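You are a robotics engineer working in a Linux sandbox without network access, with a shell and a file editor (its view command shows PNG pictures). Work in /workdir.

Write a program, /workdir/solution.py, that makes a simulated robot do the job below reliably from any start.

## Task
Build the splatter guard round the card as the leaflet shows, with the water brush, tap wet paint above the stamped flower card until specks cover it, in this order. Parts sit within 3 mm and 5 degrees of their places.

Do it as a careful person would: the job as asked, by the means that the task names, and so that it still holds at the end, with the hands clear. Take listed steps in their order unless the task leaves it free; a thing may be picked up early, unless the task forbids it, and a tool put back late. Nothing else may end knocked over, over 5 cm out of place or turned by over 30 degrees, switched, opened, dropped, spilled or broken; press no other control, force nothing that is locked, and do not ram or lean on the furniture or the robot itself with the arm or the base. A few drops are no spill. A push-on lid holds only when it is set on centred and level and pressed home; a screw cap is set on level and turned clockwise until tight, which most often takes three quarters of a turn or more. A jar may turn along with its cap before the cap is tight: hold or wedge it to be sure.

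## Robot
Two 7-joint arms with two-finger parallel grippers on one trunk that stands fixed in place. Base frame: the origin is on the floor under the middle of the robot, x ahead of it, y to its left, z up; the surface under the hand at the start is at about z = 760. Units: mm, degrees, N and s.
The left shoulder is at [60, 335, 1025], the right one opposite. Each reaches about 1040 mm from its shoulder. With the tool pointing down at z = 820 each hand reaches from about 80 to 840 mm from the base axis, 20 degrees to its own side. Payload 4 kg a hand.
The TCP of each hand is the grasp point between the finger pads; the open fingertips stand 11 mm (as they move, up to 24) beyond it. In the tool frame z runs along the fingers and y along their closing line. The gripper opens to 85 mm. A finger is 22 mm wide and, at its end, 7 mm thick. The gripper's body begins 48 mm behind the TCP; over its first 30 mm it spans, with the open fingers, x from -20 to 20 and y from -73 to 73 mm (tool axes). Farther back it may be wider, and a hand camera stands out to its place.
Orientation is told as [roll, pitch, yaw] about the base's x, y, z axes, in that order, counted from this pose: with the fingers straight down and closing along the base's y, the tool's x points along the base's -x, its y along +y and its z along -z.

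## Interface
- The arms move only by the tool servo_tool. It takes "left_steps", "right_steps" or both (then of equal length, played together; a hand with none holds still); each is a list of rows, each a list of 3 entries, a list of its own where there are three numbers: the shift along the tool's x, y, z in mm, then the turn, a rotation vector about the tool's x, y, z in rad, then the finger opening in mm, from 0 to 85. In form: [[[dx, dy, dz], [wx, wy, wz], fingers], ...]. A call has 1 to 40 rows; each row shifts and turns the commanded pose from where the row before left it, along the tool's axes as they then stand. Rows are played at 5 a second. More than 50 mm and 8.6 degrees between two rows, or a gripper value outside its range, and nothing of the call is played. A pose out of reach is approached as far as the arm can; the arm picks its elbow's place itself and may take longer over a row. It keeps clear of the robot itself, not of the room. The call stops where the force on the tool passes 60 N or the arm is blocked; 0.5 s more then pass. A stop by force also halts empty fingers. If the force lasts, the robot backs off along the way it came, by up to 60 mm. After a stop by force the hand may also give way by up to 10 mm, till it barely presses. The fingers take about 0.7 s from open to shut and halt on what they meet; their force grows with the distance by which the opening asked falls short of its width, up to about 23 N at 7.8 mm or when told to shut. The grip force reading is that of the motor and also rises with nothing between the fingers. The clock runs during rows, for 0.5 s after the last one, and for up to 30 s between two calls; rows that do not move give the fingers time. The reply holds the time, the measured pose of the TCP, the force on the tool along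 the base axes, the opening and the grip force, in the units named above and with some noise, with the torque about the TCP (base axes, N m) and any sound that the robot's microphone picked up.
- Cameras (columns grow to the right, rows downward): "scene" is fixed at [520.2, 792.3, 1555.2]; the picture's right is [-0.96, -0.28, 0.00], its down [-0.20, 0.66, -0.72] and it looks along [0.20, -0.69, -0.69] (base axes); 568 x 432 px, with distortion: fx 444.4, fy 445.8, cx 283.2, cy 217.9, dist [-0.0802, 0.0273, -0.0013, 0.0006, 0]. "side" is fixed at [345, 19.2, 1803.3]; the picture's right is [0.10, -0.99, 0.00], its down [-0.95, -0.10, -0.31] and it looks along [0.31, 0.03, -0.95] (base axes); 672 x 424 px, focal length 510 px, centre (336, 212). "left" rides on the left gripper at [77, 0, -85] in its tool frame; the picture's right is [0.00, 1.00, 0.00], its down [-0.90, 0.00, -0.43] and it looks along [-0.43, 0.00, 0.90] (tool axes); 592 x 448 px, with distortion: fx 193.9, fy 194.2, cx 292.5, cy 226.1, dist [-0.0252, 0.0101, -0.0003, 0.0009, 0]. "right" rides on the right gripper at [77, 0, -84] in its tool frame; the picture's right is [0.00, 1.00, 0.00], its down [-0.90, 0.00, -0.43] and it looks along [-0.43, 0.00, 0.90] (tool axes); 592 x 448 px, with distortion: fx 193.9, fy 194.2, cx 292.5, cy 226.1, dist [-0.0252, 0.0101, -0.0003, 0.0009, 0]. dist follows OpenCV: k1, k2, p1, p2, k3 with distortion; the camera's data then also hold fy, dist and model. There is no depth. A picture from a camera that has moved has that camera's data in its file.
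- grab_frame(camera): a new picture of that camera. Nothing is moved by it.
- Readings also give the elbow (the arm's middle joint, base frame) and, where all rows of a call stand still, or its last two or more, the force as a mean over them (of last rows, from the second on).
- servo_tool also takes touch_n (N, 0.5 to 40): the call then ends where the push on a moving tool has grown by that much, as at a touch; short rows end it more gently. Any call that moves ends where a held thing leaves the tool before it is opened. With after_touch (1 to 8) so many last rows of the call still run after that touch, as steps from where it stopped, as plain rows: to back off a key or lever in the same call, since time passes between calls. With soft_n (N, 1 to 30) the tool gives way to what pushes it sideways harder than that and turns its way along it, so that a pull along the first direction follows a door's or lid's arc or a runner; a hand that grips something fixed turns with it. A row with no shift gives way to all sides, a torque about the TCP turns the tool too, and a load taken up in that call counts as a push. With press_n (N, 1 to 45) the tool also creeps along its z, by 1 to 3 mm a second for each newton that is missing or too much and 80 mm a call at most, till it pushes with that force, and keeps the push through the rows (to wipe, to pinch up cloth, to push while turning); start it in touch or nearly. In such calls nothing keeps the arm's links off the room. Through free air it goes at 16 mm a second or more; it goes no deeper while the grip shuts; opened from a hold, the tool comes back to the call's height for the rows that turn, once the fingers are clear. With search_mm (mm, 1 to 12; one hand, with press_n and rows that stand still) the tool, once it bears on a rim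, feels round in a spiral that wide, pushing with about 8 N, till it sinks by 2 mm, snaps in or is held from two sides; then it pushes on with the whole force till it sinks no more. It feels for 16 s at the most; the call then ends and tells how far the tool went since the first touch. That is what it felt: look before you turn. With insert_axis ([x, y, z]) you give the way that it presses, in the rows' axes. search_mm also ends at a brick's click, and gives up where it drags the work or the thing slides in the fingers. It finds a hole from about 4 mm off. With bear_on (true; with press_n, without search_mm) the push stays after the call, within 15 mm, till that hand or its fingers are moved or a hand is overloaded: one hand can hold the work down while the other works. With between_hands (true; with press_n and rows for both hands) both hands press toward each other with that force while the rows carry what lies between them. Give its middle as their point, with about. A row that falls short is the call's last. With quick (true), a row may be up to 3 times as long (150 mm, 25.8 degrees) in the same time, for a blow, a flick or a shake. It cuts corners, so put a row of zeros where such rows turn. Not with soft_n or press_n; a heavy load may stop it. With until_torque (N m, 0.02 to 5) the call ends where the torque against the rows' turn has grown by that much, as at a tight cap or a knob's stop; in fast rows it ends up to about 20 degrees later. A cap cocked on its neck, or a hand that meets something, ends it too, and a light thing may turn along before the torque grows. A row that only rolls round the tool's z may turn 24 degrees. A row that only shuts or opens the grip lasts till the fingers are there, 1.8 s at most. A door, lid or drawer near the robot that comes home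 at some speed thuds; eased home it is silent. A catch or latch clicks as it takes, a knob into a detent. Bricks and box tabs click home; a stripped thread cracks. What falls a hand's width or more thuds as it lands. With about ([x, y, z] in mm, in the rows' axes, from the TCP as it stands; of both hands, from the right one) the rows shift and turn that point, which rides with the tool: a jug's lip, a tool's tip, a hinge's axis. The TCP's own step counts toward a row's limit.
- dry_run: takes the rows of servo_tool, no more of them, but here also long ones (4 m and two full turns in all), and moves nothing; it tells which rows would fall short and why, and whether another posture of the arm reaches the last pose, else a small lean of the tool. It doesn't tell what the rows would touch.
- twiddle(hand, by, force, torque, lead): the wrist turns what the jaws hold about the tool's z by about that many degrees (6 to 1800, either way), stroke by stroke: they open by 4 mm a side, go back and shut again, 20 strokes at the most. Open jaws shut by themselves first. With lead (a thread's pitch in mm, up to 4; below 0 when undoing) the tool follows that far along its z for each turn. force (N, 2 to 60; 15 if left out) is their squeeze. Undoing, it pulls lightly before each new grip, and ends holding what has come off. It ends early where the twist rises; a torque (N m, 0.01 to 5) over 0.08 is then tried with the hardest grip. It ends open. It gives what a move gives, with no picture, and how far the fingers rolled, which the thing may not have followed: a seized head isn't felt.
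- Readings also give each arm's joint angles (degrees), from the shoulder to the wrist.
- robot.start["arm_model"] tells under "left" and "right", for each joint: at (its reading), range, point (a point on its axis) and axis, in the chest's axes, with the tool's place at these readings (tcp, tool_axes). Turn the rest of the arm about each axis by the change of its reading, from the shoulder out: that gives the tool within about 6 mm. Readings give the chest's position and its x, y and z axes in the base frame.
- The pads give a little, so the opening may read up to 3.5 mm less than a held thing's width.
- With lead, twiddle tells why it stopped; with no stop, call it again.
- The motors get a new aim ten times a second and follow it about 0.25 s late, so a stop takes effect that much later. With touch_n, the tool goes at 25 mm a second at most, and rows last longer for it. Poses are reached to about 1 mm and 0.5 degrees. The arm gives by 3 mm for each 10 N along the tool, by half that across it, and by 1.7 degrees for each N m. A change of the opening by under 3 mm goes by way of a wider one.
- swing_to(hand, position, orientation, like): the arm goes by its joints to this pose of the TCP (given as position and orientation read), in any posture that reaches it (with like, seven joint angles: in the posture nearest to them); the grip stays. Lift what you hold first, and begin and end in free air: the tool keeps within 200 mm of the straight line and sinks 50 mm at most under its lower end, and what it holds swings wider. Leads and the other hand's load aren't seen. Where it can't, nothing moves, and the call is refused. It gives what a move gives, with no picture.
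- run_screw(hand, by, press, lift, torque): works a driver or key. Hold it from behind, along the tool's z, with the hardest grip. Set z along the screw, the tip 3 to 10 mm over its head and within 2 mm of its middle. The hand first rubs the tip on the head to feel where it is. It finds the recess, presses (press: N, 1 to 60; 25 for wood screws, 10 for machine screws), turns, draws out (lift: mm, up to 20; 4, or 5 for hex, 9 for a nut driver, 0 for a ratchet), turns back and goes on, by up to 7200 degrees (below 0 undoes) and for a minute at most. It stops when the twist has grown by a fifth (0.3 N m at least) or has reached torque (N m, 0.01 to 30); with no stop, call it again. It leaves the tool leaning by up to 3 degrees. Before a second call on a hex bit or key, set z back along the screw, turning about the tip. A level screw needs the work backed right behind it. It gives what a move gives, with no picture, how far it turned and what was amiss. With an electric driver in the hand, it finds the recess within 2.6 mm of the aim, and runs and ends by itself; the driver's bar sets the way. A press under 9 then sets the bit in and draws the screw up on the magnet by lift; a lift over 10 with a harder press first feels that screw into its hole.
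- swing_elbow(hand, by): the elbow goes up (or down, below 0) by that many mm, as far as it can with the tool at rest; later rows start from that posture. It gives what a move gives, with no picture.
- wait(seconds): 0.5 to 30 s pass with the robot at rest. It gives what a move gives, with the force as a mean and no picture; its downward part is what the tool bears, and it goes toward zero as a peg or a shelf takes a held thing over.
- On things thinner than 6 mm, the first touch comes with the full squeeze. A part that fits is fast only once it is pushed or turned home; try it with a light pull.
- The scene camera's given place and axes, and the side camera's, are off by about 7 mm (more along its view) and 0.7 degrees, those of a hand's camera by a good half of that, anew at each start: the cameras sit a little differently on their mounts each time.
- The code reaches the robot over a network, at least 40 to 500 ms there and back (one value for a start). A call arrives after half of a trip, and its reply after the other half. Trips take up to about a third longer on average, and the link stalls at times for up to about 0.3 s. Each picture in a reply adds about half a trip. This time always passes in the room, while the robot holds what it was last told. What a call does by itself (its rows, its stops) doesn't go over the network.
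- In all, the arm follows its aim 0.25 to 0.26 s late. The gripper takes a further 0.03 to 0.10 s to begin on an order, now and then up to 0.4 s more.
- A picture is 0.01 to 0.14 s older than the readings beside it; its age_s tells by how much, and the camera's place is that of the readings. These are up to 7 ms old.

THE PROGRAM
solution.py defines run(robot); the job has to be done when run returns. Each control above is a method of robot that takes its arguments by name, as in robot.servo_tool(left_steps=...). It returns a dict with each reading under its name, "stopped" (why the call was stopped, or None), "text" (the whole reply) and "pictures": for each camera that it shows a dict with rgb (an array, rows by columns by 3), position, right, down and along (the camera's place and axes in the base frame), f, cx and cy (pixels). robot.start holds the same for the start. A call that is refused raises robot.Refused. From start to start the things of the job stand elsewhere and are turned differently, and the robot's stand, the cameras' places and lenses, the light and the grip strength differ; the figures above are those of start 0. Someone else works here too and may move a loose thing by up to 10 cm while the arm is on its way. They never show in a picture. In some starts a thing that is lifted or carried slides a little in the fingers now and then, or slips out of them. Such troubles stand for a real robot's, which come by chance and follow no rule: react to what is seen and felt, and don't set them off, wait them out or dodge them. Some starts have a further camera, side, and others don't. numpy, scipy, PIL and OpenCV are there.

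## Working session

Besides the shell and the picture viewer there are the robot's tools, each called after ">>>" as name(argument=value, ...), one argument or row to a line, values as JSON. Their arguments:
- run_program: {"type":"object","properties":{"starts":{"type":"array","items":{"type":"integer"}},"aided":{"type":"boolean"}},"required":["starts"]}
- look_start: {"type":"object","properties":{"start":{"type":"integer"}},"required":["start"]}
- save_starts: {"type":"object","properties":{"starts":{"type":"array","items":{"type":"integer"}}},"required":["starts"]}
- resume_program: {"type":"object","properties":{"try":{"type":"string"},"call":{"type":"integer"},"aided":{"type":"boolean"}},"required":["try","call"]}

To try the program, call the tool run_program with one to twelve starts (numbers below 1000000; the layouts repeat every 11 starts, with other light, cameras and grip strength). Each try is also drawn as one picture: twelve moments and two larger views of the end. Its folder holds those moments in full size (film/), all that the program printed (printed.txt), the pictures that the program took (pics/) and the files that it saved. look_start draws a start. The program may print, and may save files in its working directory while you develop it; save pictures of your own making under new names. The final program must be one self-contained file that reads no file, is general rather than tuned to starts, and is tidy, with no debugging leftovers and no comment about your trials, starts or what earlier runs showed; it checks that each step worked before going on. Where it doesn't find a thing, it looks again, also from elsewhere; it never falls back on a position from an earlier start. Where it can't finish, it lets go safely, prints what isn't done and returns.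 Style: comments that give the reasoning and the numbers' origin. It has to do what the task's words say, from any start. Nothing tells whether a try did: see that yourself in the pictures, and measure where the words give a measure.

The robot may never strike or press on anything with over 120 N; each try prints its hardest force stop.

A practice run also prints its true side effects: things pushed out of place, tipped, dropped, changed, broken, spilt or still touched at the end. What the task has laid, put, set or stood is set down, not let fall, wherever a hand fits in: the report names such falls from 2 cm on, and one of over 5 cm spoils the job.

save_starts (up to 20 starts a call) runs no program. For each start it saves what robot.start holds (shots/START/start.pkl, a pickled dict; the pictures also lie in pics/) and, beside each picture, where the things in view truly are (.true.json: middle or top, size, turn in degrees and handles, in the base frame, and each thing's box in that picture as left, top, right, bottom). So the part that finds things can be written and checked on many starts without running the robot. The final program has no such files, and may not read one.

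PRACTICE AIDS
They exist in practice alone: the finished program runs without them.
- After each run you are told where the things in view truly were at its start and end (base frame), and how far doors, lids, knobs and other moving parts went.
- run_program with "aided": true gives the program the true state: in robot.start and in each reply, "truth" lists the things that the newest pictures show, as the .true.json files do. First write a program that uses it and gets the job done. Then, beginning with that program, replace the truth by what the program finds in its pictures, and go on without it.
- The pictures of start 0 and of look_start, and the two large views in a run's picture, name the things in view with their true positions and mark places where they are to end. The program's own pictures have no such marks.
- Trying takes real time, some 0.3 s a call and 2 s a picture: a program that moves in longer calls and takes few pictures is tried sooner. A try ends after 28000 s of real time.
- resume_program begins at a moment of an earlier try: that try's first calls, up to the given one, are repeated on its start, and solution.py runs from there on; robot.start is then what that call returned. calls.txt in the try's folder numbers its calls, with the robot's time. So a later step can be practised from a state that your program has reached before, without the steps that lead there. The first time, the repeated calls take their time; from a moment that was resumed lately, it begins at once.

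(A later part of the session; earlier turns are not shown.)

```bash
cd /workdir; cat src/70_survey.py src/75_build.py src/90_run.py
```

```text
# ---------------------------------------------------------------- finding the things

# Tool poses for calibration, as unlike as the wrist allows: twist, tilt, heading of the tilt, place.
VIEWS = [(150, 0, 0, (0, 0, 230)), (100, 30, 0, (-40, -30, 160)), (70, 30, 90, (0, -40, 220)), (20, 35, 90, (0, -60, 140)),
         (0, 35, -90, (0, 80, 190)), (-50, 30, -30, (-20, 40, 130)), (-90, 25, 0, (30, -20, 200))]
# The share of its edges that must be seen. Plain outlines need more, as the mat's edge and grid are like them.
PROOF = collections.defaultdict(lambda: 0.62, {BOARD: 0.45, CARD: 0.8, BRUSH: 0.75})


def within_reach(hand, T):
    return min((shift(-back) @ T for back in range(0, 200, 20)), key=lambda U: max(strain(hand, U), 0.7))


class Survey(Bench):
    """Finds the things, at the start and whenever one is lost."""

    def __init__(self, robot):
        super().__init__(robot)
        self.rail = self.card = self.palette = self.brush = None
        self.mishaps = 0

    def spot_rail(self):
        """Roughly where the work is: from the hands as they stand, else from further places."""
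        for ahead, aside in ((0, 0), (-60, 120), (60, -240)):
            if ahead:
                self.go_both({hand: [shift(ahead, aside) @ self.aim[hand], *REST] for hand in OTHER})
            pictures = [self.look(hand) for hand in OTHER]
            for picture in pictures:
                picture.eye.balance([picture])
            relief = Relief(pictures, (450, -450), (1050, 650), 4)
            for _, T in relief.candidates(RAIL, shift(z=MAT + 14), range(-45, 46, 3), 3):
                T, score = fit(RAIL, T, pictures, (6, 20, 2, 0.2, 0.2, 3), (16, 10, 5, 3, 2))
                if score > 0.15:
                    return level(*T[:2, 3], MAT + 14, heading(T[:3, 0]))
        raise Trouble("the rail is not to be seen")

    def calibration_round(self):
        """Both hands look at the table from seven sides; returns the pictures once the cameras are known."""
        middles = {"left": apply(self.home, (-230, 80, -17)), "right": apply(self.home, (-230, -280, 3))}
        marks = {"left": apply(self.home, (-190, 80, 0)), "right": apply(self.home, (-190, -130, 0))}
        for aside in (0, 40):
            pictures = {hand: [] for hand in OTHER}
            for twist, tilt, toward, place in VIEWS:
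                self.go_both({hand: [within_reach(hand, tool(middles[hand] + place + aside * Y, tilt, toward, side * twist)), *REST]
                              for hand, side in (("left", -1), ("right", 1))})
                for hand in OTHER:
                    pictures[hand].insert(0, self.look(hand))
            for hand in OTHER:
                self.eyes[hand].balance(pictures[hand])
            results = [calibrate(pictures[hand], marks[hand]) for hand in OTHER]
            log("cal", results)
            if all(count >= 30 and misfit < 0.7 for count, misfit in results):
                return pictures
        raise Trouble("the hand cameras could not be calibrated")

    def look_round(self, place):
        """Pictures of a place from four sides, by the nearer hand unless that one is full."""
        hand = "left" if place[1] > 0 else "right"
        if self.load(hand) and abs(place[1]) < 250:
            hand = OTHER[hand]
        if abs(self.aim[OTHER[hand]][1, 3] - place[1]) < 450:
            self.make_way(OTHER[hand])
        target, pictures = np.array([*place[:2], TABLE + 25]), []
        toward = heading(target - SHOULDER[hand])
        middle = middle_twist(hand, tool(target))
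        for twist in middle + np.array([135, 45, -45, -135]) * (1 if self.twist[hand] > middle else -1):
            views = [viewing(target, far, tilt, toward, twist) for far in (230, 280, 330) for tilt in (0, 15, 30, 45)]
            T = self.standpoint(hand, views, 85, 25)
            if T is not None:
                with contextlib.suppress(Trouble):
                    self.travel(hand, T, None if self.load(hand) else 85)
                    pictures.append(self.look(hand))
        return pictures

    def relief_round(self, place):
        place = np.clip(place[:2], (380, -600), (self.home[0, 3] - 80, 600))
        pictures = self.look_round(place)
        return Relief(pictures, place - 250, place + 250) if len(pictures) > 1 else None

    def vacant(self, shape, T):
        """Whether no known thing fills that place."""
        inner = apply(T, 0.7 * shape.skin[::7] + 0.3 * shape.skin.mean(0))
        return not any(inside(self.where(t), t.shape.boxes, inner).mean() > 0.2 for t in self.things if not t.lost)

    def claim(self, picture):
        """Mark the edges of the known things: they prove nothing about another one."""
        picture.claimed[:] = 0
        strokes = []
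        for thing in [t for t in self.things if not t.lost and t.shape is not LEAFLET]:
            e, _ = edges_in_view(thing.shape, self.where(thing), picture, self.screens(thing))
            ends = e[:, None, :3] + e[:, None, 3:6] * [[-0.6], [0.6]] * thing.shape.spacing
            strokes += list(np.rint(picture.project(apply(self.where(thing), ends))).astype(np.int32))
        cv2.polylines(picture.claimed, strokes, False, 1, 2)

    def try_pose(self, shape, T, pictures):
        """The proof and the fitted pose of a guess. An edge that other things hide counts as a third of a miss."""
        screens = self.screens()
        freedom = (4, 4, 4, 6, 6, 6) if shape in GRASPS else (4, 4, 0.3, 0.1, 0.1, 3)
        T, score = fit(shape, T, pictures, freedom, (6, 4, 2, 1.5, 1), screens)
        free, whole = (sum(len(edges_in_view(shape, T, p, others)[0]) for p in pictures) for others in (screens, ()))
        return score * free / (free + (whole - free) / 3 + 1) * self.vacant(shape, T), T

    def search(self, shape, relief, guesses=()):
        """The proof and the pose of one more thing of this shape. The guesses are tried first."""
        def best(poses):
            return max([self.try_pose(shape, T, relief.pictures) for T in poses], key=first, default=(0, None))

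        for picture in relief.pictures:
            self.claim(picture)
        score, T = best(guesses)
        if score < PROOF[shape]:
            floors = (TABLE + 1, BOARD_TOP) if shape in GRASPS else (TABLE,) if shape in (BOARD, JAR) else (MAT,)
            likely = [[T for _, T in relief.candidates(shape, shift(z=floor) @ lying, yaws, 10) if self.vacant(shape, T)]
                      for lying, yaws in RESTS[shape] for floor in floors]
            score, T = best([T for poses in likely for T in poses[:2 if shape is POST else 4]])
        log("search", shape.name, score, "" if T is None else brief(T))
        if score < 0.8 and shape in GRASPS and self.mishaps:
            rough = relief.coarser()
            likely = [c for lying in tumbles(shape) for c in rough.candidates(shape, shift(z=MAT) @ lying, range(0, 360, 4), 8)]
            poses = [U for _, U in sorted(likely, key=first, reverse=True) if self.vacant(shape, U)][:40]
            score, T = max((score, T), best(poses), key=first)
            log("tumbled", shape.name, score, "" if T is None else brief(T))
        if shape is LONG and T is not None:     # only its notch and its tongue tell which way round it lies
            score, T = best([T @ flip @ shift(x) for flip in FLIPS for x in (0, -8, 8)])
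        if not score:
            return 0, None
        if shape is POST:       # its two ends differ only by the tenon and the pin
            T = max((T, T @ turn(X, 180)), key=lambda U: fit(POST_ENDS, U, relief.pictures, [0.3] * 6, (1.5, 1), screens)[1]
                    + 0.3 * (U[2, 2] > 0.95))
        corners = apply(T, shape.edges[:, :3])
        low = corners[corners[:, 2].argmin()]
        log("  found", score, brief(T), true_thing(self, shape))
        return score, shift(z=np.clip(self.floor(low) - low[2], 0, 2)) @ T

    def find(self, shape, near, relief=None, guesses=()):
        """Search the pictures at hand, then look afresh: at the place, then at others round it."""
        best = self.search(shape, relief, guesses) if relief else (0, None)
        steps = [(0, 0), (-140, 0), (0, -220), (0, 220), (-140, -220), (-140, 220), (-70, -440), (-70, 440)]
        # A thing that has fallen among others may be partly hidden, so less is asked of it as the search goes on.
        while best[0] < PROOF[shape] - 0.025 * min(8 - len(steps), 6):
            if not steps:
                raise Trouble(f"the {shape.name} is not to be found")
            relief = self.relief_round(near[:2] + steps.pop(0))
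            if relief:
                best = max(best, self.search(shape, relief, guesses), key=first)
        return best[1]

    def slots(self, shape):
        return [self.board.T @ slot @ turn(Z, a) for slot in RACK.get(shape, []) for a in (0, 180)]

    def find_again(self, thing):
        if not thing.lost:
            return
        save(self, "lost")
        place, relief = thing.T[:3, 3], None
        if self.floor(place) == BOARD_TOP:      # the board may have been moved, with all that is on it
            relief = self.relief_round(place)
            self.board.lost = True
            score, T = self.search(BOARD, relief, [self.board.T]) if relief else (0, None)
            self.board.lost = False
            if score > PROOF[BOARD] and max(apart(T, self.board.T)) > 3:
                moved = T @ inv(self.board.T)
                for rider in [t for t in self.things if not t.hand and self.floor(t.T[:3, 3]) == BOARD_TOP]:
                    rider.T = moved @ rider.T
        thing.T, thing.lost = self.find(thing.shape, place, relief, [thing.T, *self.slots(thing.shape)]), False

    def persist(self, step, *args):
        """Do a step; after a mishap, get clear, find what was lost and do it again."""
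        stuck = 0
        for tries in itertools.count(1):
            for thing in self.things:
                self.find_again(thing)
            try:
                return step(*args)
            except (Trouble, self.robot.Refused) as trouble:
                print(f"Mishap: {trouble}.")
                log("MISHAP", trouble)
                self.mishaps += 1
                self.back_off()
                if tries == 10 or self.mishaps > 25:
                    raise
            # Three failures in a row with a thing in hand may lie with the way that it is held.
            stuck = stuck + 1 if any(map(self.load, OTHER)) else 0
            for hand in OTHER:
                if stuck % 3 == 0 and self.load(hand):
                    with contextlib.suppress(Trouble):
                        self.put_aside(hand)

    def survey(self):
        def found(shape, relief, guesses=()):
            middle = np.array([relief.xs.mean(), relief.ys.mean()])
            return self.add(shape, self.find(shape, middle, relief, guesses))

        self.home = self.spot_rail()
        leaflet = self.add(LEAFLET, self.home @ BEHIND_RAIL)
        pictures = self.calibration_round()
        corner = self.home[:2, 3]
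        relief = Relief(pictures.pop("left"), corner + (-400, -270), corner + (60, 420))
        self.rail, self.card, self.palette, self.brush = (found(shape, relief) for shape in (RAIL, CARD, PALETTE, BRUSH))
        self.home = self.rail.T = level(*self.rail.T[:2, 3], MAT + 14, heading(self.rail.T[:3, 0]))
        leaflet.T = self.home @ BEHIND_RAIL
        relief = Relief(pictures.pop("right") + self.look_round(corner + (-200, -470)), corner + (-440, -760), corner + (100, -200))
        self.board = found(BOARD, relief)
        score, jar = self.search(JAR, relief)
        if score > PROOF[JAR]:
            self.add(JAR, jar)
        for shape in (LONG, LONG, SHORT, ROD, BRACE, POST, POST):
            found(shape, relief, self.slots(shape))


# ---------------------------------------------------------------- building the guard

# For each place: the part, and how far above its seat it first meets the guard.
STEPS = {"left post": (POST, 10), "right post": (POST, 10), "back": (SHORT, 60), "left side": (LONG, 59),
         "right side": (LONG, 59), "top": (BRACE, 13), "bar": (ROD, 18)}
# The joints take a part within about 1 mm, so misses are tried again on a 1 mm grid.
PECKS = [[(0, 0), (0, 0), (0, 1), (0, -1)], [(0, 0), (-1, 0), (1, 0), (-1, 1), (1, -1), (1, 1), (-1, -1)],
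         [(0, 0), (2, 0), (-2, 0), (0, 2), (0, -2)]]


def error(name, T):
    """How far a part at T, in the rail's frame, is off its place: mm and degrees."""
    shape = STEPS[name][0]
    twins = {POST: [turn(Z, a) for a in range(0, 360, 90)], LONG: [FLAT]}.get(shape, FLIPS)
    distance, turned = min((apart(PLACES[name], T @ twin) for twin in twins), key=sum)
    return distance, 90 - abs(angle(T[:3, 0], Y) - 90) if shape is ROD else turned


class Builder(Survey):
    """The left hand sets the parts in; the right one hands them over and looks on from the side."""

    def __init__(self, robot):
        super().__init__(robot)
        self.placed = {}
        self.checked = 0        # the count of mishaps when the guard was last looked over

    def seat_of(self, name, *offset):
        return self.rail.T @ shift(*offset) @ PLACES[name]

    def offset(self, name, thing, frame=None):
        return apply(inv(self.rail.T if frame is None else frame), self.where(thing)[:3, 3]) - PLACES[name][:3, 3]

    def steady_frame(self):
        """One look gives the rail to 1 mm and half a degree; within that, its first pose counts as much."""
        most = np.array([1, 1, 1, 0.3, 0.3, 0.3])
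        return self.rail.T @ nudge(np.clip(as_nudge(inv(self.rail.T) @ self.home) / 2, -most, most))

    def watch(self):
        """Bring the right camera to the guard's right side."""
        target = apply(self.rail.T, (-70, -50, 50))
        views = [viewing(target, far, tilt, toward, toward) for far in (270, 330) for tilt in (70, 55) for toward in (70, 55, 40)]
        T = self.standpoint("right", views, 85, 30)
        if T is not None and max(apart(T, self.aim["right"])) > 10:
            self.travel("right", T, 85)

    def see_guard(self):
        """Pictures by both hands. The rail lies loose, so its pose is brought up to date by each."""
        self.watch()
        pictures = [self.look(hand) for hand in OTHER]
        firm = {name: thing for name, thing in self.placed.items() if thing.shape not in (LONG, ROD)}
        frame = [(RAIL, np.eye(4))] + [(thing.shape, PLACES[name]) for name, thing in firm.items()]
        screens = self.screens(self.rail, *firm.values())
        known, freedom = self.rail.T, (2, 2, 0.05, 0.02, 0.02, 1)
        if fit(frame, known, pictures, freedom, (3, 1.5, 1), screens)[1] < 0.5:
            pushed = [known @ shift(x, y) for x, y in itertools.product(range(-32, 33, 8), repeat=2)]
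            known = refit(frame, known, pushed, pictures, freedom, screens)[0]
        for picture in pictures:
            T, score = fit(frame, known, [picture], freedom, (3, 1.5, 1), screens)
            log("  guard", as_nudge(inv(self.home) @ T), score)
            if score > 0.35:
                break
        else:
            raise Trouble("the guard is not as it was")
        for thing in self.placed.values():
            thing.T = T @ inv(self.rail.T) @ thing.T
        self.rail.T = T
        # Between them the two cameras are off by up to 1 mm; let the right one agree about the guard.
        seen, score = fit(frame, T, pictures[1:], (1, 1, 1, 0.05, 0.05, 0.05), (3, 1.5, 1), screens)
        log("  right sees", as_nudge(inv(T) @ seen)[:3], score)
        if score > 0.35:
            pictures[1].stated = T @ inv(seen) @ pictures[1].stated
        return pictures

    def enter(self, name, thing):
        """Peck lightly at the joint until the part sinks in: 6 N sideways would slide the whole mat."""
        depth = STEPS[name][1]
        # A side panel passes the rail with no play, so it goes down 2.5 farther out.
        out = 2.5 if thing.shape is LONG else 0
        for pecks in PECKS:
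            self.inspect(thing, self.see_guard())
            for x, y in pecks:
                hover = self.seat_of(name, x - out, y, depth + 3) @ inv(thing.T)
                above = self.offset(name, thing)[2] - depth - 3
                if above > 5:       # the first way down, which leads the back panel between the pins
                    hover = shift(z=above * (thing.shape is SHORT)) @ hover
                self.move("left", hover, HOLD, step=6)
                self.touch("left", (0, 0, depth - 7 - self.offset(name, thing)[2]), 6 if thing.shape in (POST, SHORT) else 4)
                self.check_holds()
                log("  peck", x, y, self.offset(name, thing) - [0, 0, depth])
                if self.offset(name, thing)[2] < depth - 3.5:
                    return
            self.move("left", shift(z=5) @ self.aim["left"], *REST)
        raise Trouble(f"the {thing.shape.name} does not go in")

    def lower(self, name, thing, height):
        self.touch("left", (0, 0, height - self.offset(name, thing)[2]), 5, 12)
        self.check_holds()
        log("  down", self.offset(name, thing))
        if self.offset(name, thing)[2] > max(height, 0) + 3:
            raise Trouble(f"the {thing.shape.name} sticks")

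    def line_up(self, name, thing):
        """Correct the part's place just above its seat; a post thereby draws back the loose rail, if it pushed it."""
        frame, height = self.steady_frame(), 0.8
        for _ in range(8):
            log("  lined up", self.offset(name, thing, frame))
            if (np.abs(self.offset(name, thing, frame) - height * Z) < (0.6, 0.6, 1.5)).all():
                break
            self.move("left", frame @ shift(z=height) @ PLACES[name] @ inv(thing.T), *REST, step=3)

    def let_down_back(self, thing):
        """The lower finger is in the back panel's way: open, carry it down on that fingertip, and slide out."""
        T, rail = self.aim["left"], self.rail.T
        tip = (0, -42.5 * np.sign(T[2, 1]), fingertip(85))
        dipped = rail @ turn(Y, 20) @ inv(rail) @ T
        way = [shift(*(apply(rail, (x, 0, z)) - apply(dipped, tip))) @ dipped for x, z in ((6, 12), (-15, 12), (-60, 40))]
        thing.T, thing.hand = self.seat_of("back"), None
        self.move("left", 68, 76, T @ shift(z=4), 85, HOLD, step=4)
        self.move("left", way[0], HOLD, step=6, swing=3)
        self.move("left", way[1], step=5)
        self.move("left", way[2], *REST)

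    def sits(self, name, thing, pictures):
        """Whether the pictures show the part in its place, with a margin on the task's 3 mm and 5 degrees."""
        T, score = fit(thing.shape, self.seat_of(name), pictures, (2, 2, 1, 1, 1, 2), (4, 2, 1.5, 1), self.screens(thing))
        log("  sits", name, as_nudge(inv(self.seat_of(name)) @ T), score, "TRUE", true_error(self, name))
        thing.T, thing.lost = T, score < 0.35
        self.find_again(thing)
        distance, turned = error(name, inv(self.steady_frame()) @ thing.T)
        return distance < 2.2 and turned < 4

    def spare(self, name):
        """The part for a place: the one in hand or already there, else the nearest that gave least trouble."""
        free = [thing for thing in self.things if thing.shape is STEPS[name][0] and thing not in self.placed.values()]
        return max(free, key=lambda t: (bool(t.hand), np.linalg.norm(self.offset(name, t)) < 40, -t.failures, t.T[1, 3]))

    def set_in(self, name):
        (shape, depth), thing = STEPS[name], self.spare(name)
        thing.failures += 1
        # The hand holds the back panel by its top and bottom edges, and so stops 32 above its seat.
        stop, hover = (32, depth + 18) if shape is SHORT else (0, depth + 12 + SLIDE)
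        goal, points = self.seat_of(name, 0, 0, stop), self.obstacles("left", thing, other_hand=False)
        # A side panel or the rod that has only slid a little is not taken out of its joint.
        in_joint = shape in (LONG, ROD) and not thing.hand and max(error(name, inv(self.rail.T) @ thing.T)) < 6
        self.fetch(thing, lambda g: self.fitness("left", goal @ g.plain, g, points, hover - stop) if g.final else np.inf,
                   lift=not in_joint)
        if self.offset(name, thing)[2] > 6 or not in_joint:
            self.travel("left", self.seat_of(name, 0, 0, hover) @ inv(thing.T))
            self.enter(name, thing)
            self.lower(name, thing, {SHORT: stop, LONG: 4, ROD: 4}.get(shape, -3))
        if shape in (LONG, ROD):
            self.inspect(thing, self.see_guard())
        if shape is SHORT:
            self.let_down_back(thing)
        else:
            self.line_up(name, thing)
            self.release("left")
        if not self.sits(name, thing, self.see_guard()):
            raise Trouble(f"the {shape.name} does not sit right")
        self.placed[name] = thing

    def check_guard(self):
        """Look the whole guard over; parts that have been pushed out of place count as not set in."""
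        views = [viewing(apply(self.rail.T, (-85, 0, 30)), far, tilt, 0, 0) for far in (260, 290) for tilt in (40, 55)]
        self.watch()
        self.travel("left", min(views, key=lambda T: max(strain("left", T), 0.6)), 85)
        pictures = self.see_guard()
        self.placed = {name: thing for name, thing in self.placed.items() if self.sits(name, thing, pictures)}
        self.confirm(self.card, pictures[:1])
        self.centre_card()
        self.checked = self.mishaps

    def centre_card(self):
        """Something may have pushed the card: draw it back if it is not well within the guard's place."""
        place = self.rail.T @ shift(-133, 0, -13.6)
        for _ in range(3):
            off = apply(inv(place) @ self.card.T, CARD.edges[:, :3])
            log("card", brief(self.card.T), np.abs(off).max(0))
            if (np.abs(off[:, :2]) < (128, 68)).all():
                return
            goal = place @ turn(Z, 180 * (place[:3, 0] @ self.card.T[:3, 0] < 0))
            self.drag(self.card, [goal @ inv(self.card.T)], 60)
            self.find_again(self.card)
        raise Trouble("the card does not lie within the guard")

    def next_part(self):
        # The card and the side panels lie loose, so a mishap may have shifted them.
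        if self.checked < self.mishaps and len(self.placed) > 2 and not any(map(self.load, OTHER)):
            self.check_guard()
        name = next(name for name in STEPS if name not in self.placed)
        log("=====", name); save(self, name.replace(" ", "_"))
        self.set_in(name)

    def build(self):
        for _ in range(3):
            while len(self.placed) < len(STEPS):
                self.persist(self.next_part)
            self.persist(self.check_guard)
            if len(self.placed) == len(STEPS):
                return
        raise Trouble("the guard's parts do not stay in their places")


# ---------------------------------------------------------------- the job

def run(robot):
    job = Painter(robot)
    steps = [("finding the things", job.survey), ("building the guard", job.build),
             ("spattering the card", job.paint), ("the last check of the guard", job.build)]
    try:
        while steps:
            steps[0][1]()
            print(f"Done: {steps.pop(0)[0]}.")
    except (Trouble, robot.Refused) as trouble:
        log(traceback.format_exc())
        print(f"Giving up: {trouble}. Not done: {', '.join(name for name, _ in steps)}.")
    job.stand_clear()
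```

```bash
cd /workdir; cat src/50_arms.py src/55_grasps.py
```

```text
# ---------------------------------------------------------------- moving the arms

HOLD = None                 # in a list of waypoints: a row that stands still
REST = [HOLD, HOLD]         # lets the arm come to rest, so that its reading fits the next picture
OTHER = {"left": "right", "right": "left"}
UPPER_ARM, FOREARM = 421.0, 314.0       # from the arm model
USUAL_POSTURE = [-25, 11, 0, 103, 0, 56, 0]     # elbow up, wrist bent down, the rolling joints mid-range


def middle_twist(hand, T):
    """The twist that has the last joint mid-range: the forearm's heading, elbow a little outward."""
    return heading(T[:3, 3] - WRIST * T[:3, 2] - SHOULDER[hand]) + (-20 if hand == "left" else 20)


def unwound(hand, T, last_joint=0.0):
    """The pose's twist, give or take whole turns, that goes best with this angle of the last joint."""
    near = middle_twist(hand, T) + (-last_joint if hand == "left" else last_joint)
    return near + wrap(lean_and_twist(T)[1] - near)


def strain(hand, T):
    """How awkward a tool pose is for the arm: about 0 if easy, over 1 near a joint's end."""
    wrist = T[:3, 3] - WRIST * T[:3, 2] - SHOULDER[hand]
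    d = np.linalg.norm(wrist)
    if not 270 < d < 728 or wrist[0] < 60:
        return 100.0
    along = (UPPER_ARM ** 2 - FOREARM ** 2 + d ** 2) / (2 * d)
    w = wrist / d
    up = unit(Z - w * w[2])
    swing = np.radians([-50, -25, 0, 25, 50])[:, None]
    elbow = along * w + np.sqrt(UPPER_ARM ** 2 - along ** 2) * (np.cos(swing) * up + np.sin(swing) * np.cross(w, up))
    bend = np.degrees(np.arccos(np.clip(unit(wrist - elbow) @ T[:3, 2], -1, 1))).min()     # joint 6 ends at 117
    twist = abs(wrap(lean_and_twist(T)[1] - middle_twist(hand, T)))                           # joint 7 at 175
    ends = np.array([(d - 620) / 95, (400 - d) / 105, (bend - 70) / 40, (twist - 50) / 105])
    return float(np.maximum(ends, 0).max() ** 3)


class Arms:
    """Turns lists of waypoints into servo rows. A waypoint is a pose, a finger opening or HOLD."""

    def __init__(self, robot):
        self.robot, self.last = robot, robot.start
        self.eyes = {hand: Eye() for hand in OTHER}
        self.order = {hand: min(85.0, self.opening(hand)) for hand in OTHER}
        self.aim, self.twist = {}, {}
        for hand in OTHER:
            self.resync(hand)

    def measured(self, hand):
        axes = Rotation.from_euler("xyz", self.last[hand + "_orientation"], degrees=True).as_matrix()
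        return pose(self.last[hand + "_position"], axes @ np.diag([-1.0, 1.0, -1.0]))

    def opening(self, hand):
        return max(float(self.last[hand + "_gripper_width"]), 0.0)

    def force(self, hand):
        return np.array(self.last[hand + "_force"], float)

    def path(self, hand, way, step=45.0, swing=8.0):
        """Pose, twist and opening along the waypoints, at most `step` mm and `swing` degrees apart."""
        path = [(self.aim[hand], self.twist[hand], self.order[hand])]
        for goal in way:
            T, twist, opening = path[-1]
            if np.ndim(goal) == 0:
                path.append((T, twist, opening if goal is HOLD else float(goal)))
                continue
            (lean, now), (new_lean, new) = lean_and_twist(T), lean_and_twist(goal)
            now = twist + wrap(now - twist)
            by = wrap(new - now) if abs(wrap(new - now)) < 12 else unwound(hand, goal) - now
            n = int(np.ceil(max(apart(T, goal)[0] / step, np.hypot(np.linalg.norm(new_lean - lean), by) / swing, 1)))
            while True:
                shares = np.arange(1, n + 1) / n
                poses = [leaning(T[:3, 3] + f * (goal - T)[:3, 3], lean + f * (new_lean - lean), now + f * by) for f in shares]
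                if max(apart(a, b)[1] for a, b in zip([T] + poses, poses)) <= swing + 0.3:
                    break
                n += 1
            path += [(U, now + f * by, opening) for U, f in zip(poses, shares)]
        return path

    @staticmethod
    def rows(path):
        steps = [as_nudge(inv(a[0]) @ b[0]) for a, b in zip(path, path[1:])]
        return [[s[:3].tolist(), np.radians(s[3:]).tolist(), end[2]] for s, end in zip(steps, path[1:])]

    def go_both(self, ways, step=45.0, swing=8.0, **options):
        """Play the hands' waypoints together; returns why they were stopped, or None."""
        plans = {}
        for hand, way in ways.items():
            path = self.path(hand, way, step, swing)
            plans[hand] = self.rows(path)
            self.aim[hand], self.twist[hand], self.order[hand] = path[-1]
        count = max(map(len, plans.values()))
        for hand, rows in plans.items():
            rows += [[[0, 0, 0], [0, 0, 0], self.order[hand]]] * (count - len(rows))
        for first in range(0, count, 40):
            self.last = self.robot.servo_tool(**{h + "_steps": rows[first:first + 40] for h, rows in plans.items()}, **options)
            if self.last["stopped"]:
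                break
        if self.last["stopped"] or "out of reach" in self.last["text"]:
            for hand in plans:
                self.resync(hand)
        elif not options:
            # Each move ends some 0.7 mm off at random, and the sum of the rows drifts: follow the mean.
            for hand in plans:
                if len(ways[hand]) > 1 and ways[hand][-1] is HOLD and np.linalg.norm(self.force(hand)) < 2.5:
                    self.aim[hand] = self.aim[hand] @ nudge(0.35 * as_nudge(inv(self.aim[hand]) @ self.measured(hand)))
        return self.last["stopped"]

    def go(self, hand, *way, **options):
        return self.go_both({hand: way}, **options)

    def resync(self, hand):
        """Count the next steps from where the tool is, not from where it was sent."""
        self.aim[hand] = self.measured(hand)
        self.twist[hand] = unwound(hand, self.aim[hand], self.last[hand + "_joint angles"][6])

    def step(self, hand, by, *after, **options):
        return self.go(hand, shift(*by) @ self.aim[hand], *after, **options)

    def touch(self, hand, by, newtons, speed=6.0):
        """Move until something pushes back; a stop comes 0.25 s late, so the speed sets the overshoot."""
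        start = self.aim[hand]
        stopped = self.step(hand, by, step=speed / 5, touch_n=newtons)
        if stopped:     # the robot leaves its aim on the line, as far along as the tool got
            self.aim[hand] = shift(*(unit(by) * (unit(by) @ (self.measured(hand) - start)[:3, 3]))) @ start
        return stopped is not None

    def raise_elbow(self, hand):
        with contextlib.suppress(self.robot.Refused):
            self.last = self.robot.swing_elbow(hand=hand, by=150)
            self.resync(hand)

    def untangle(self, hand):
        if np.abs(np.subtract(self.last[hand + "_joint angles"], USUAL_POSTURE))[:6].max() > 45:
            with contextlib.suppress(self.robot.Refused):
                self.last = self.robot.swing_to(hand=hand, position=list(self.last[hand + "_position"]),
                                                orientation=list(self.last[hand + "_orientation"]), like=USUAL_POSTURE)
                self.resync(hand)

    def look(self, hand):
        data = self.robot.grab_frame(camera=hand)["pictures"][hand]
        hands = [(self.measured(hand), finger_boxes(self.opening(hand))),
                 (self.measured(OTHER[hand]), hand_boxes(self.opening(OTHER[hand]), 4))]
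        return Picture(data, self.eyes[hand], self.opening(hand), hands, self.measured(hand) @ CAMERA)


def viewing(target, distance, tilt=0.0, toward=0.0, twist=0.0):
    """The tool pose with this lean and twist whose camera looks at the target from that far."""
    T = tool((0, 0, 0), tilt, toward, twist)
    return shift(*(target - apply(T @ CAMERA, [0, 0, distance]))) @ T


def gap(T, boxes, points):
    """The least distance from the points to boxes that stand at pose T; below 0 where one is inside."""
    local = apply(inv(T), points)
    local = local[((local > boxes[:, 0].min(0) - 40) & (local < boxes[:, 1].max(0) + 40)).all(1)].astype(np.float32)
    least = 40.0
    for low, high in boxes.astype(np.float32):
        out = np.maximum(low - local, local - high)
        out = out[(out[:, 0] < least) & (out[:, 1] < least) & (out[:, 2] < least)]
        if len(out):
            least = min(least, (np.linalg.norm(np.maximum(out, 0), axis=1) + np.minimum(out.max(1), 0)).min())
    return float(least)


def lowest(T, boxes):
    return float((T[2, 3] + np.minimum(boxes[:, 0] * T[2, :3], boxes[:, 1] * T[2, :3]).sum(1)).min())


# ---------------------------------------------------------------- ways to hold each part

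# T is the tool's pose in the thing's frame. It is `plain` turned by a twin: a
# turn that leaves the thing looking the same. `plain` is how the hand sits
# once the thing's frame has been renamed by that turn. With a `final` grasp
# the part can be set in. With `feel` the fingers go on until they meet the table.
Grasp = collections.namedtuple("Grasp", "T width opening cost plain final feel", defaults=[False])


def grasps(twins, holds, upset=0.0):
    """All variants of the holds (place, along, closing, width, cost, final, feel)."""
    plains = [(jaws(place, along, side * closing), *rest) for place, along, closing, *rest in holds for side in (1, -1)]
    return [Grasp(twin @ T, width, min(width + 16, 85), cost + upset * (twin[2, 2] < 0), T, *flags)
            for T, width, cost, *flags in plains for twin in twins]


def slant(degrees, toward=X):
    return np.sin(np.radians(degrees)) * toward - np.cos(np.radians(degrees)) * Z


def tips_at(place, along, width):
    return np.array(place, float) - fingertip(width) * along


def post_holds():
    for tilt, height in itertools.product((0, 20, 32, 45, 60, 75, 90, 110, 135), (12, -3, -18)):
        along, cost = slant(tilt), abs(tilt - 32) / 90 + (12 - height) / 80
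        if tilt <= 60:
            yield tips_at(height * Z + 19 * along, along, 28), along, Y, 28, cost, True
        if tilt >= 45:      # for a post that lies: the pads end 4 above the face that it lies on
            depth = (10 - 11 * abs(along[2])) / along[0]
            yield tips_at(height * Z + depth * along, along, 28), along, Y, 28, cost + 0.3, tilt <= 60
    for tilt in (0, 25, 45, 60):
        # By the pin, with a corner of the pads: that leaves the body free for the other hand.
        corner = np.array([-11 * np.cos(np.radians(2 * tilt)), 0, 32])
        yield tips_at(corner + 11 * slant(tilt + 90), slant(tilt), 8), slant(tilt), Y, 8, 0.8 + tilt / 200, False


def panel_holds(width, places, short):
    half = width / 2
    for x, tilt, depth in itertools.product(places, (-45, -30, -15, 0, 15, 25, 35, 45), (26, 18)):
        # By the faces, with the lowest corner of the pads that far under the top edge.
        tips = (x, 0, half - depth + 11 * abs(np.sin(np.radians(tilt))))
        cost = abs(tilt) / 150 + abs(x) / 300 + (26 - depth) / 30
        yield tips_at(tips, slant(tilt), 3), slant(tilt), Y, 3, cost, not short
        if not short and depth == 26:       # a long panel that has fallen may be upside down
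            yield tips_at(np.multiply(tips, (1, 1, -1)), slant(180 - tilt), 3), slant(180 - tilt), Y, 3, cost, False
    for x, face in itertools.product((-1.1 * width - 4, *places, 1.1 * width + 4), (Y, -Y)):
        # By the long edges: well within the pads, or from the table with the very tips. A panel that
        # lies on something is taken askew, so that the finger at its low edge stands flat on the table.
        yield tips_at(x * X + 12 * face, face, width), face, Z, width, abs(x) / 200, short and x == 0
        for askew, low in [(0, Z), *itertools.product((6, 12, 20, 28), (Z, -Z))]:
            c, s, _ = bearing(askew)
            along, closing, span = c * face + s * low, c * low - s * face, c * width + 3 * s
            tips = x * X + half * low - 1.5 * face - span / 2 * closing
            yield tips_at(tips, along, span), along, closing, round(span), 1 + abs(x) / 150, False, True


def brace_holds():
    for x, tilt in itertools.product((-70, -38, 0, 38, 70), (-45, -30, -15, 0, 15, 30, 45)):
        corner, cost = 11 * abs(np.sin(np.radians(tilt))), abs(tilt) / 60 + abs(x) / 200
        yield tips_at((x, 0, corner - 3.5), slant(tilt), 24), slant(tilt), Y, 24, cost, False
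        along = turn(X, -90)[:3, :3] @ slant(tilt)
        yield tips_at((x, corner - 10, 0), along, 10), along, Z, 10, cost, False
    # Only a slanted hand reaches the pins. It holds the brace level across two opposite edges.
    across = unit([0, -24, 10])
    for x, tilt in ((0, 0), (0, 30), (0, -30), (-25, 35), (25, -35)):
        along = turn(X, -22.6)[:3, :3] @ slant(tilt)
        yield tips_at(x * X + 15 * along, along, 26), along, across, 26, abs(tilt) / 150 + abs(x) / 100, True


def round_holds(places, width, depth):
    for x, tilt in itertools.product(places, (-40, -20, 0, 20, 40)):
        tips = (x, 0, 11 * abs(np.sin(np.radians(tilt))) - depth)
        yield tips_at(tips, slant(tilt), width), slant(tilt), Y, width, abs(tilt) / 80 + abs(x) / 200, x == 0


FLIPS = [np.eye(4), turn(X, 180), turn(Y, 180), turn(Z, 180)]
ROLLS = [turn(X, a) for a in range(0, 360, 20)]
GRASPS = {
    POST: grasps([turn(Z, a) for a in range(0, 360, 90)], post_holds()),
    SHORT: grasps(FLIPS, panel_holds(59, (-50, 0, 50), True), upset=0.6),
    LONG: grasps(FLIPS[:1], panel_holds(73, (-40, 10, 40, 70), False)),
    BRACE: grasps(FLIPS, brace_holds(), upset=2.5),
    ROD: grasps(ROLLS, round_holds((-35, 0, 35, 70), 10, 10)),
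    # For tapping, the brush lies along the fingers like a pen.
    BRUSH: grasps(ROLLS, [*round_holds((-25, 52), 13, 4.5), (tips_at((0, 0, 0), X, 13), X, Y, 13, 0, True)]),
}
```

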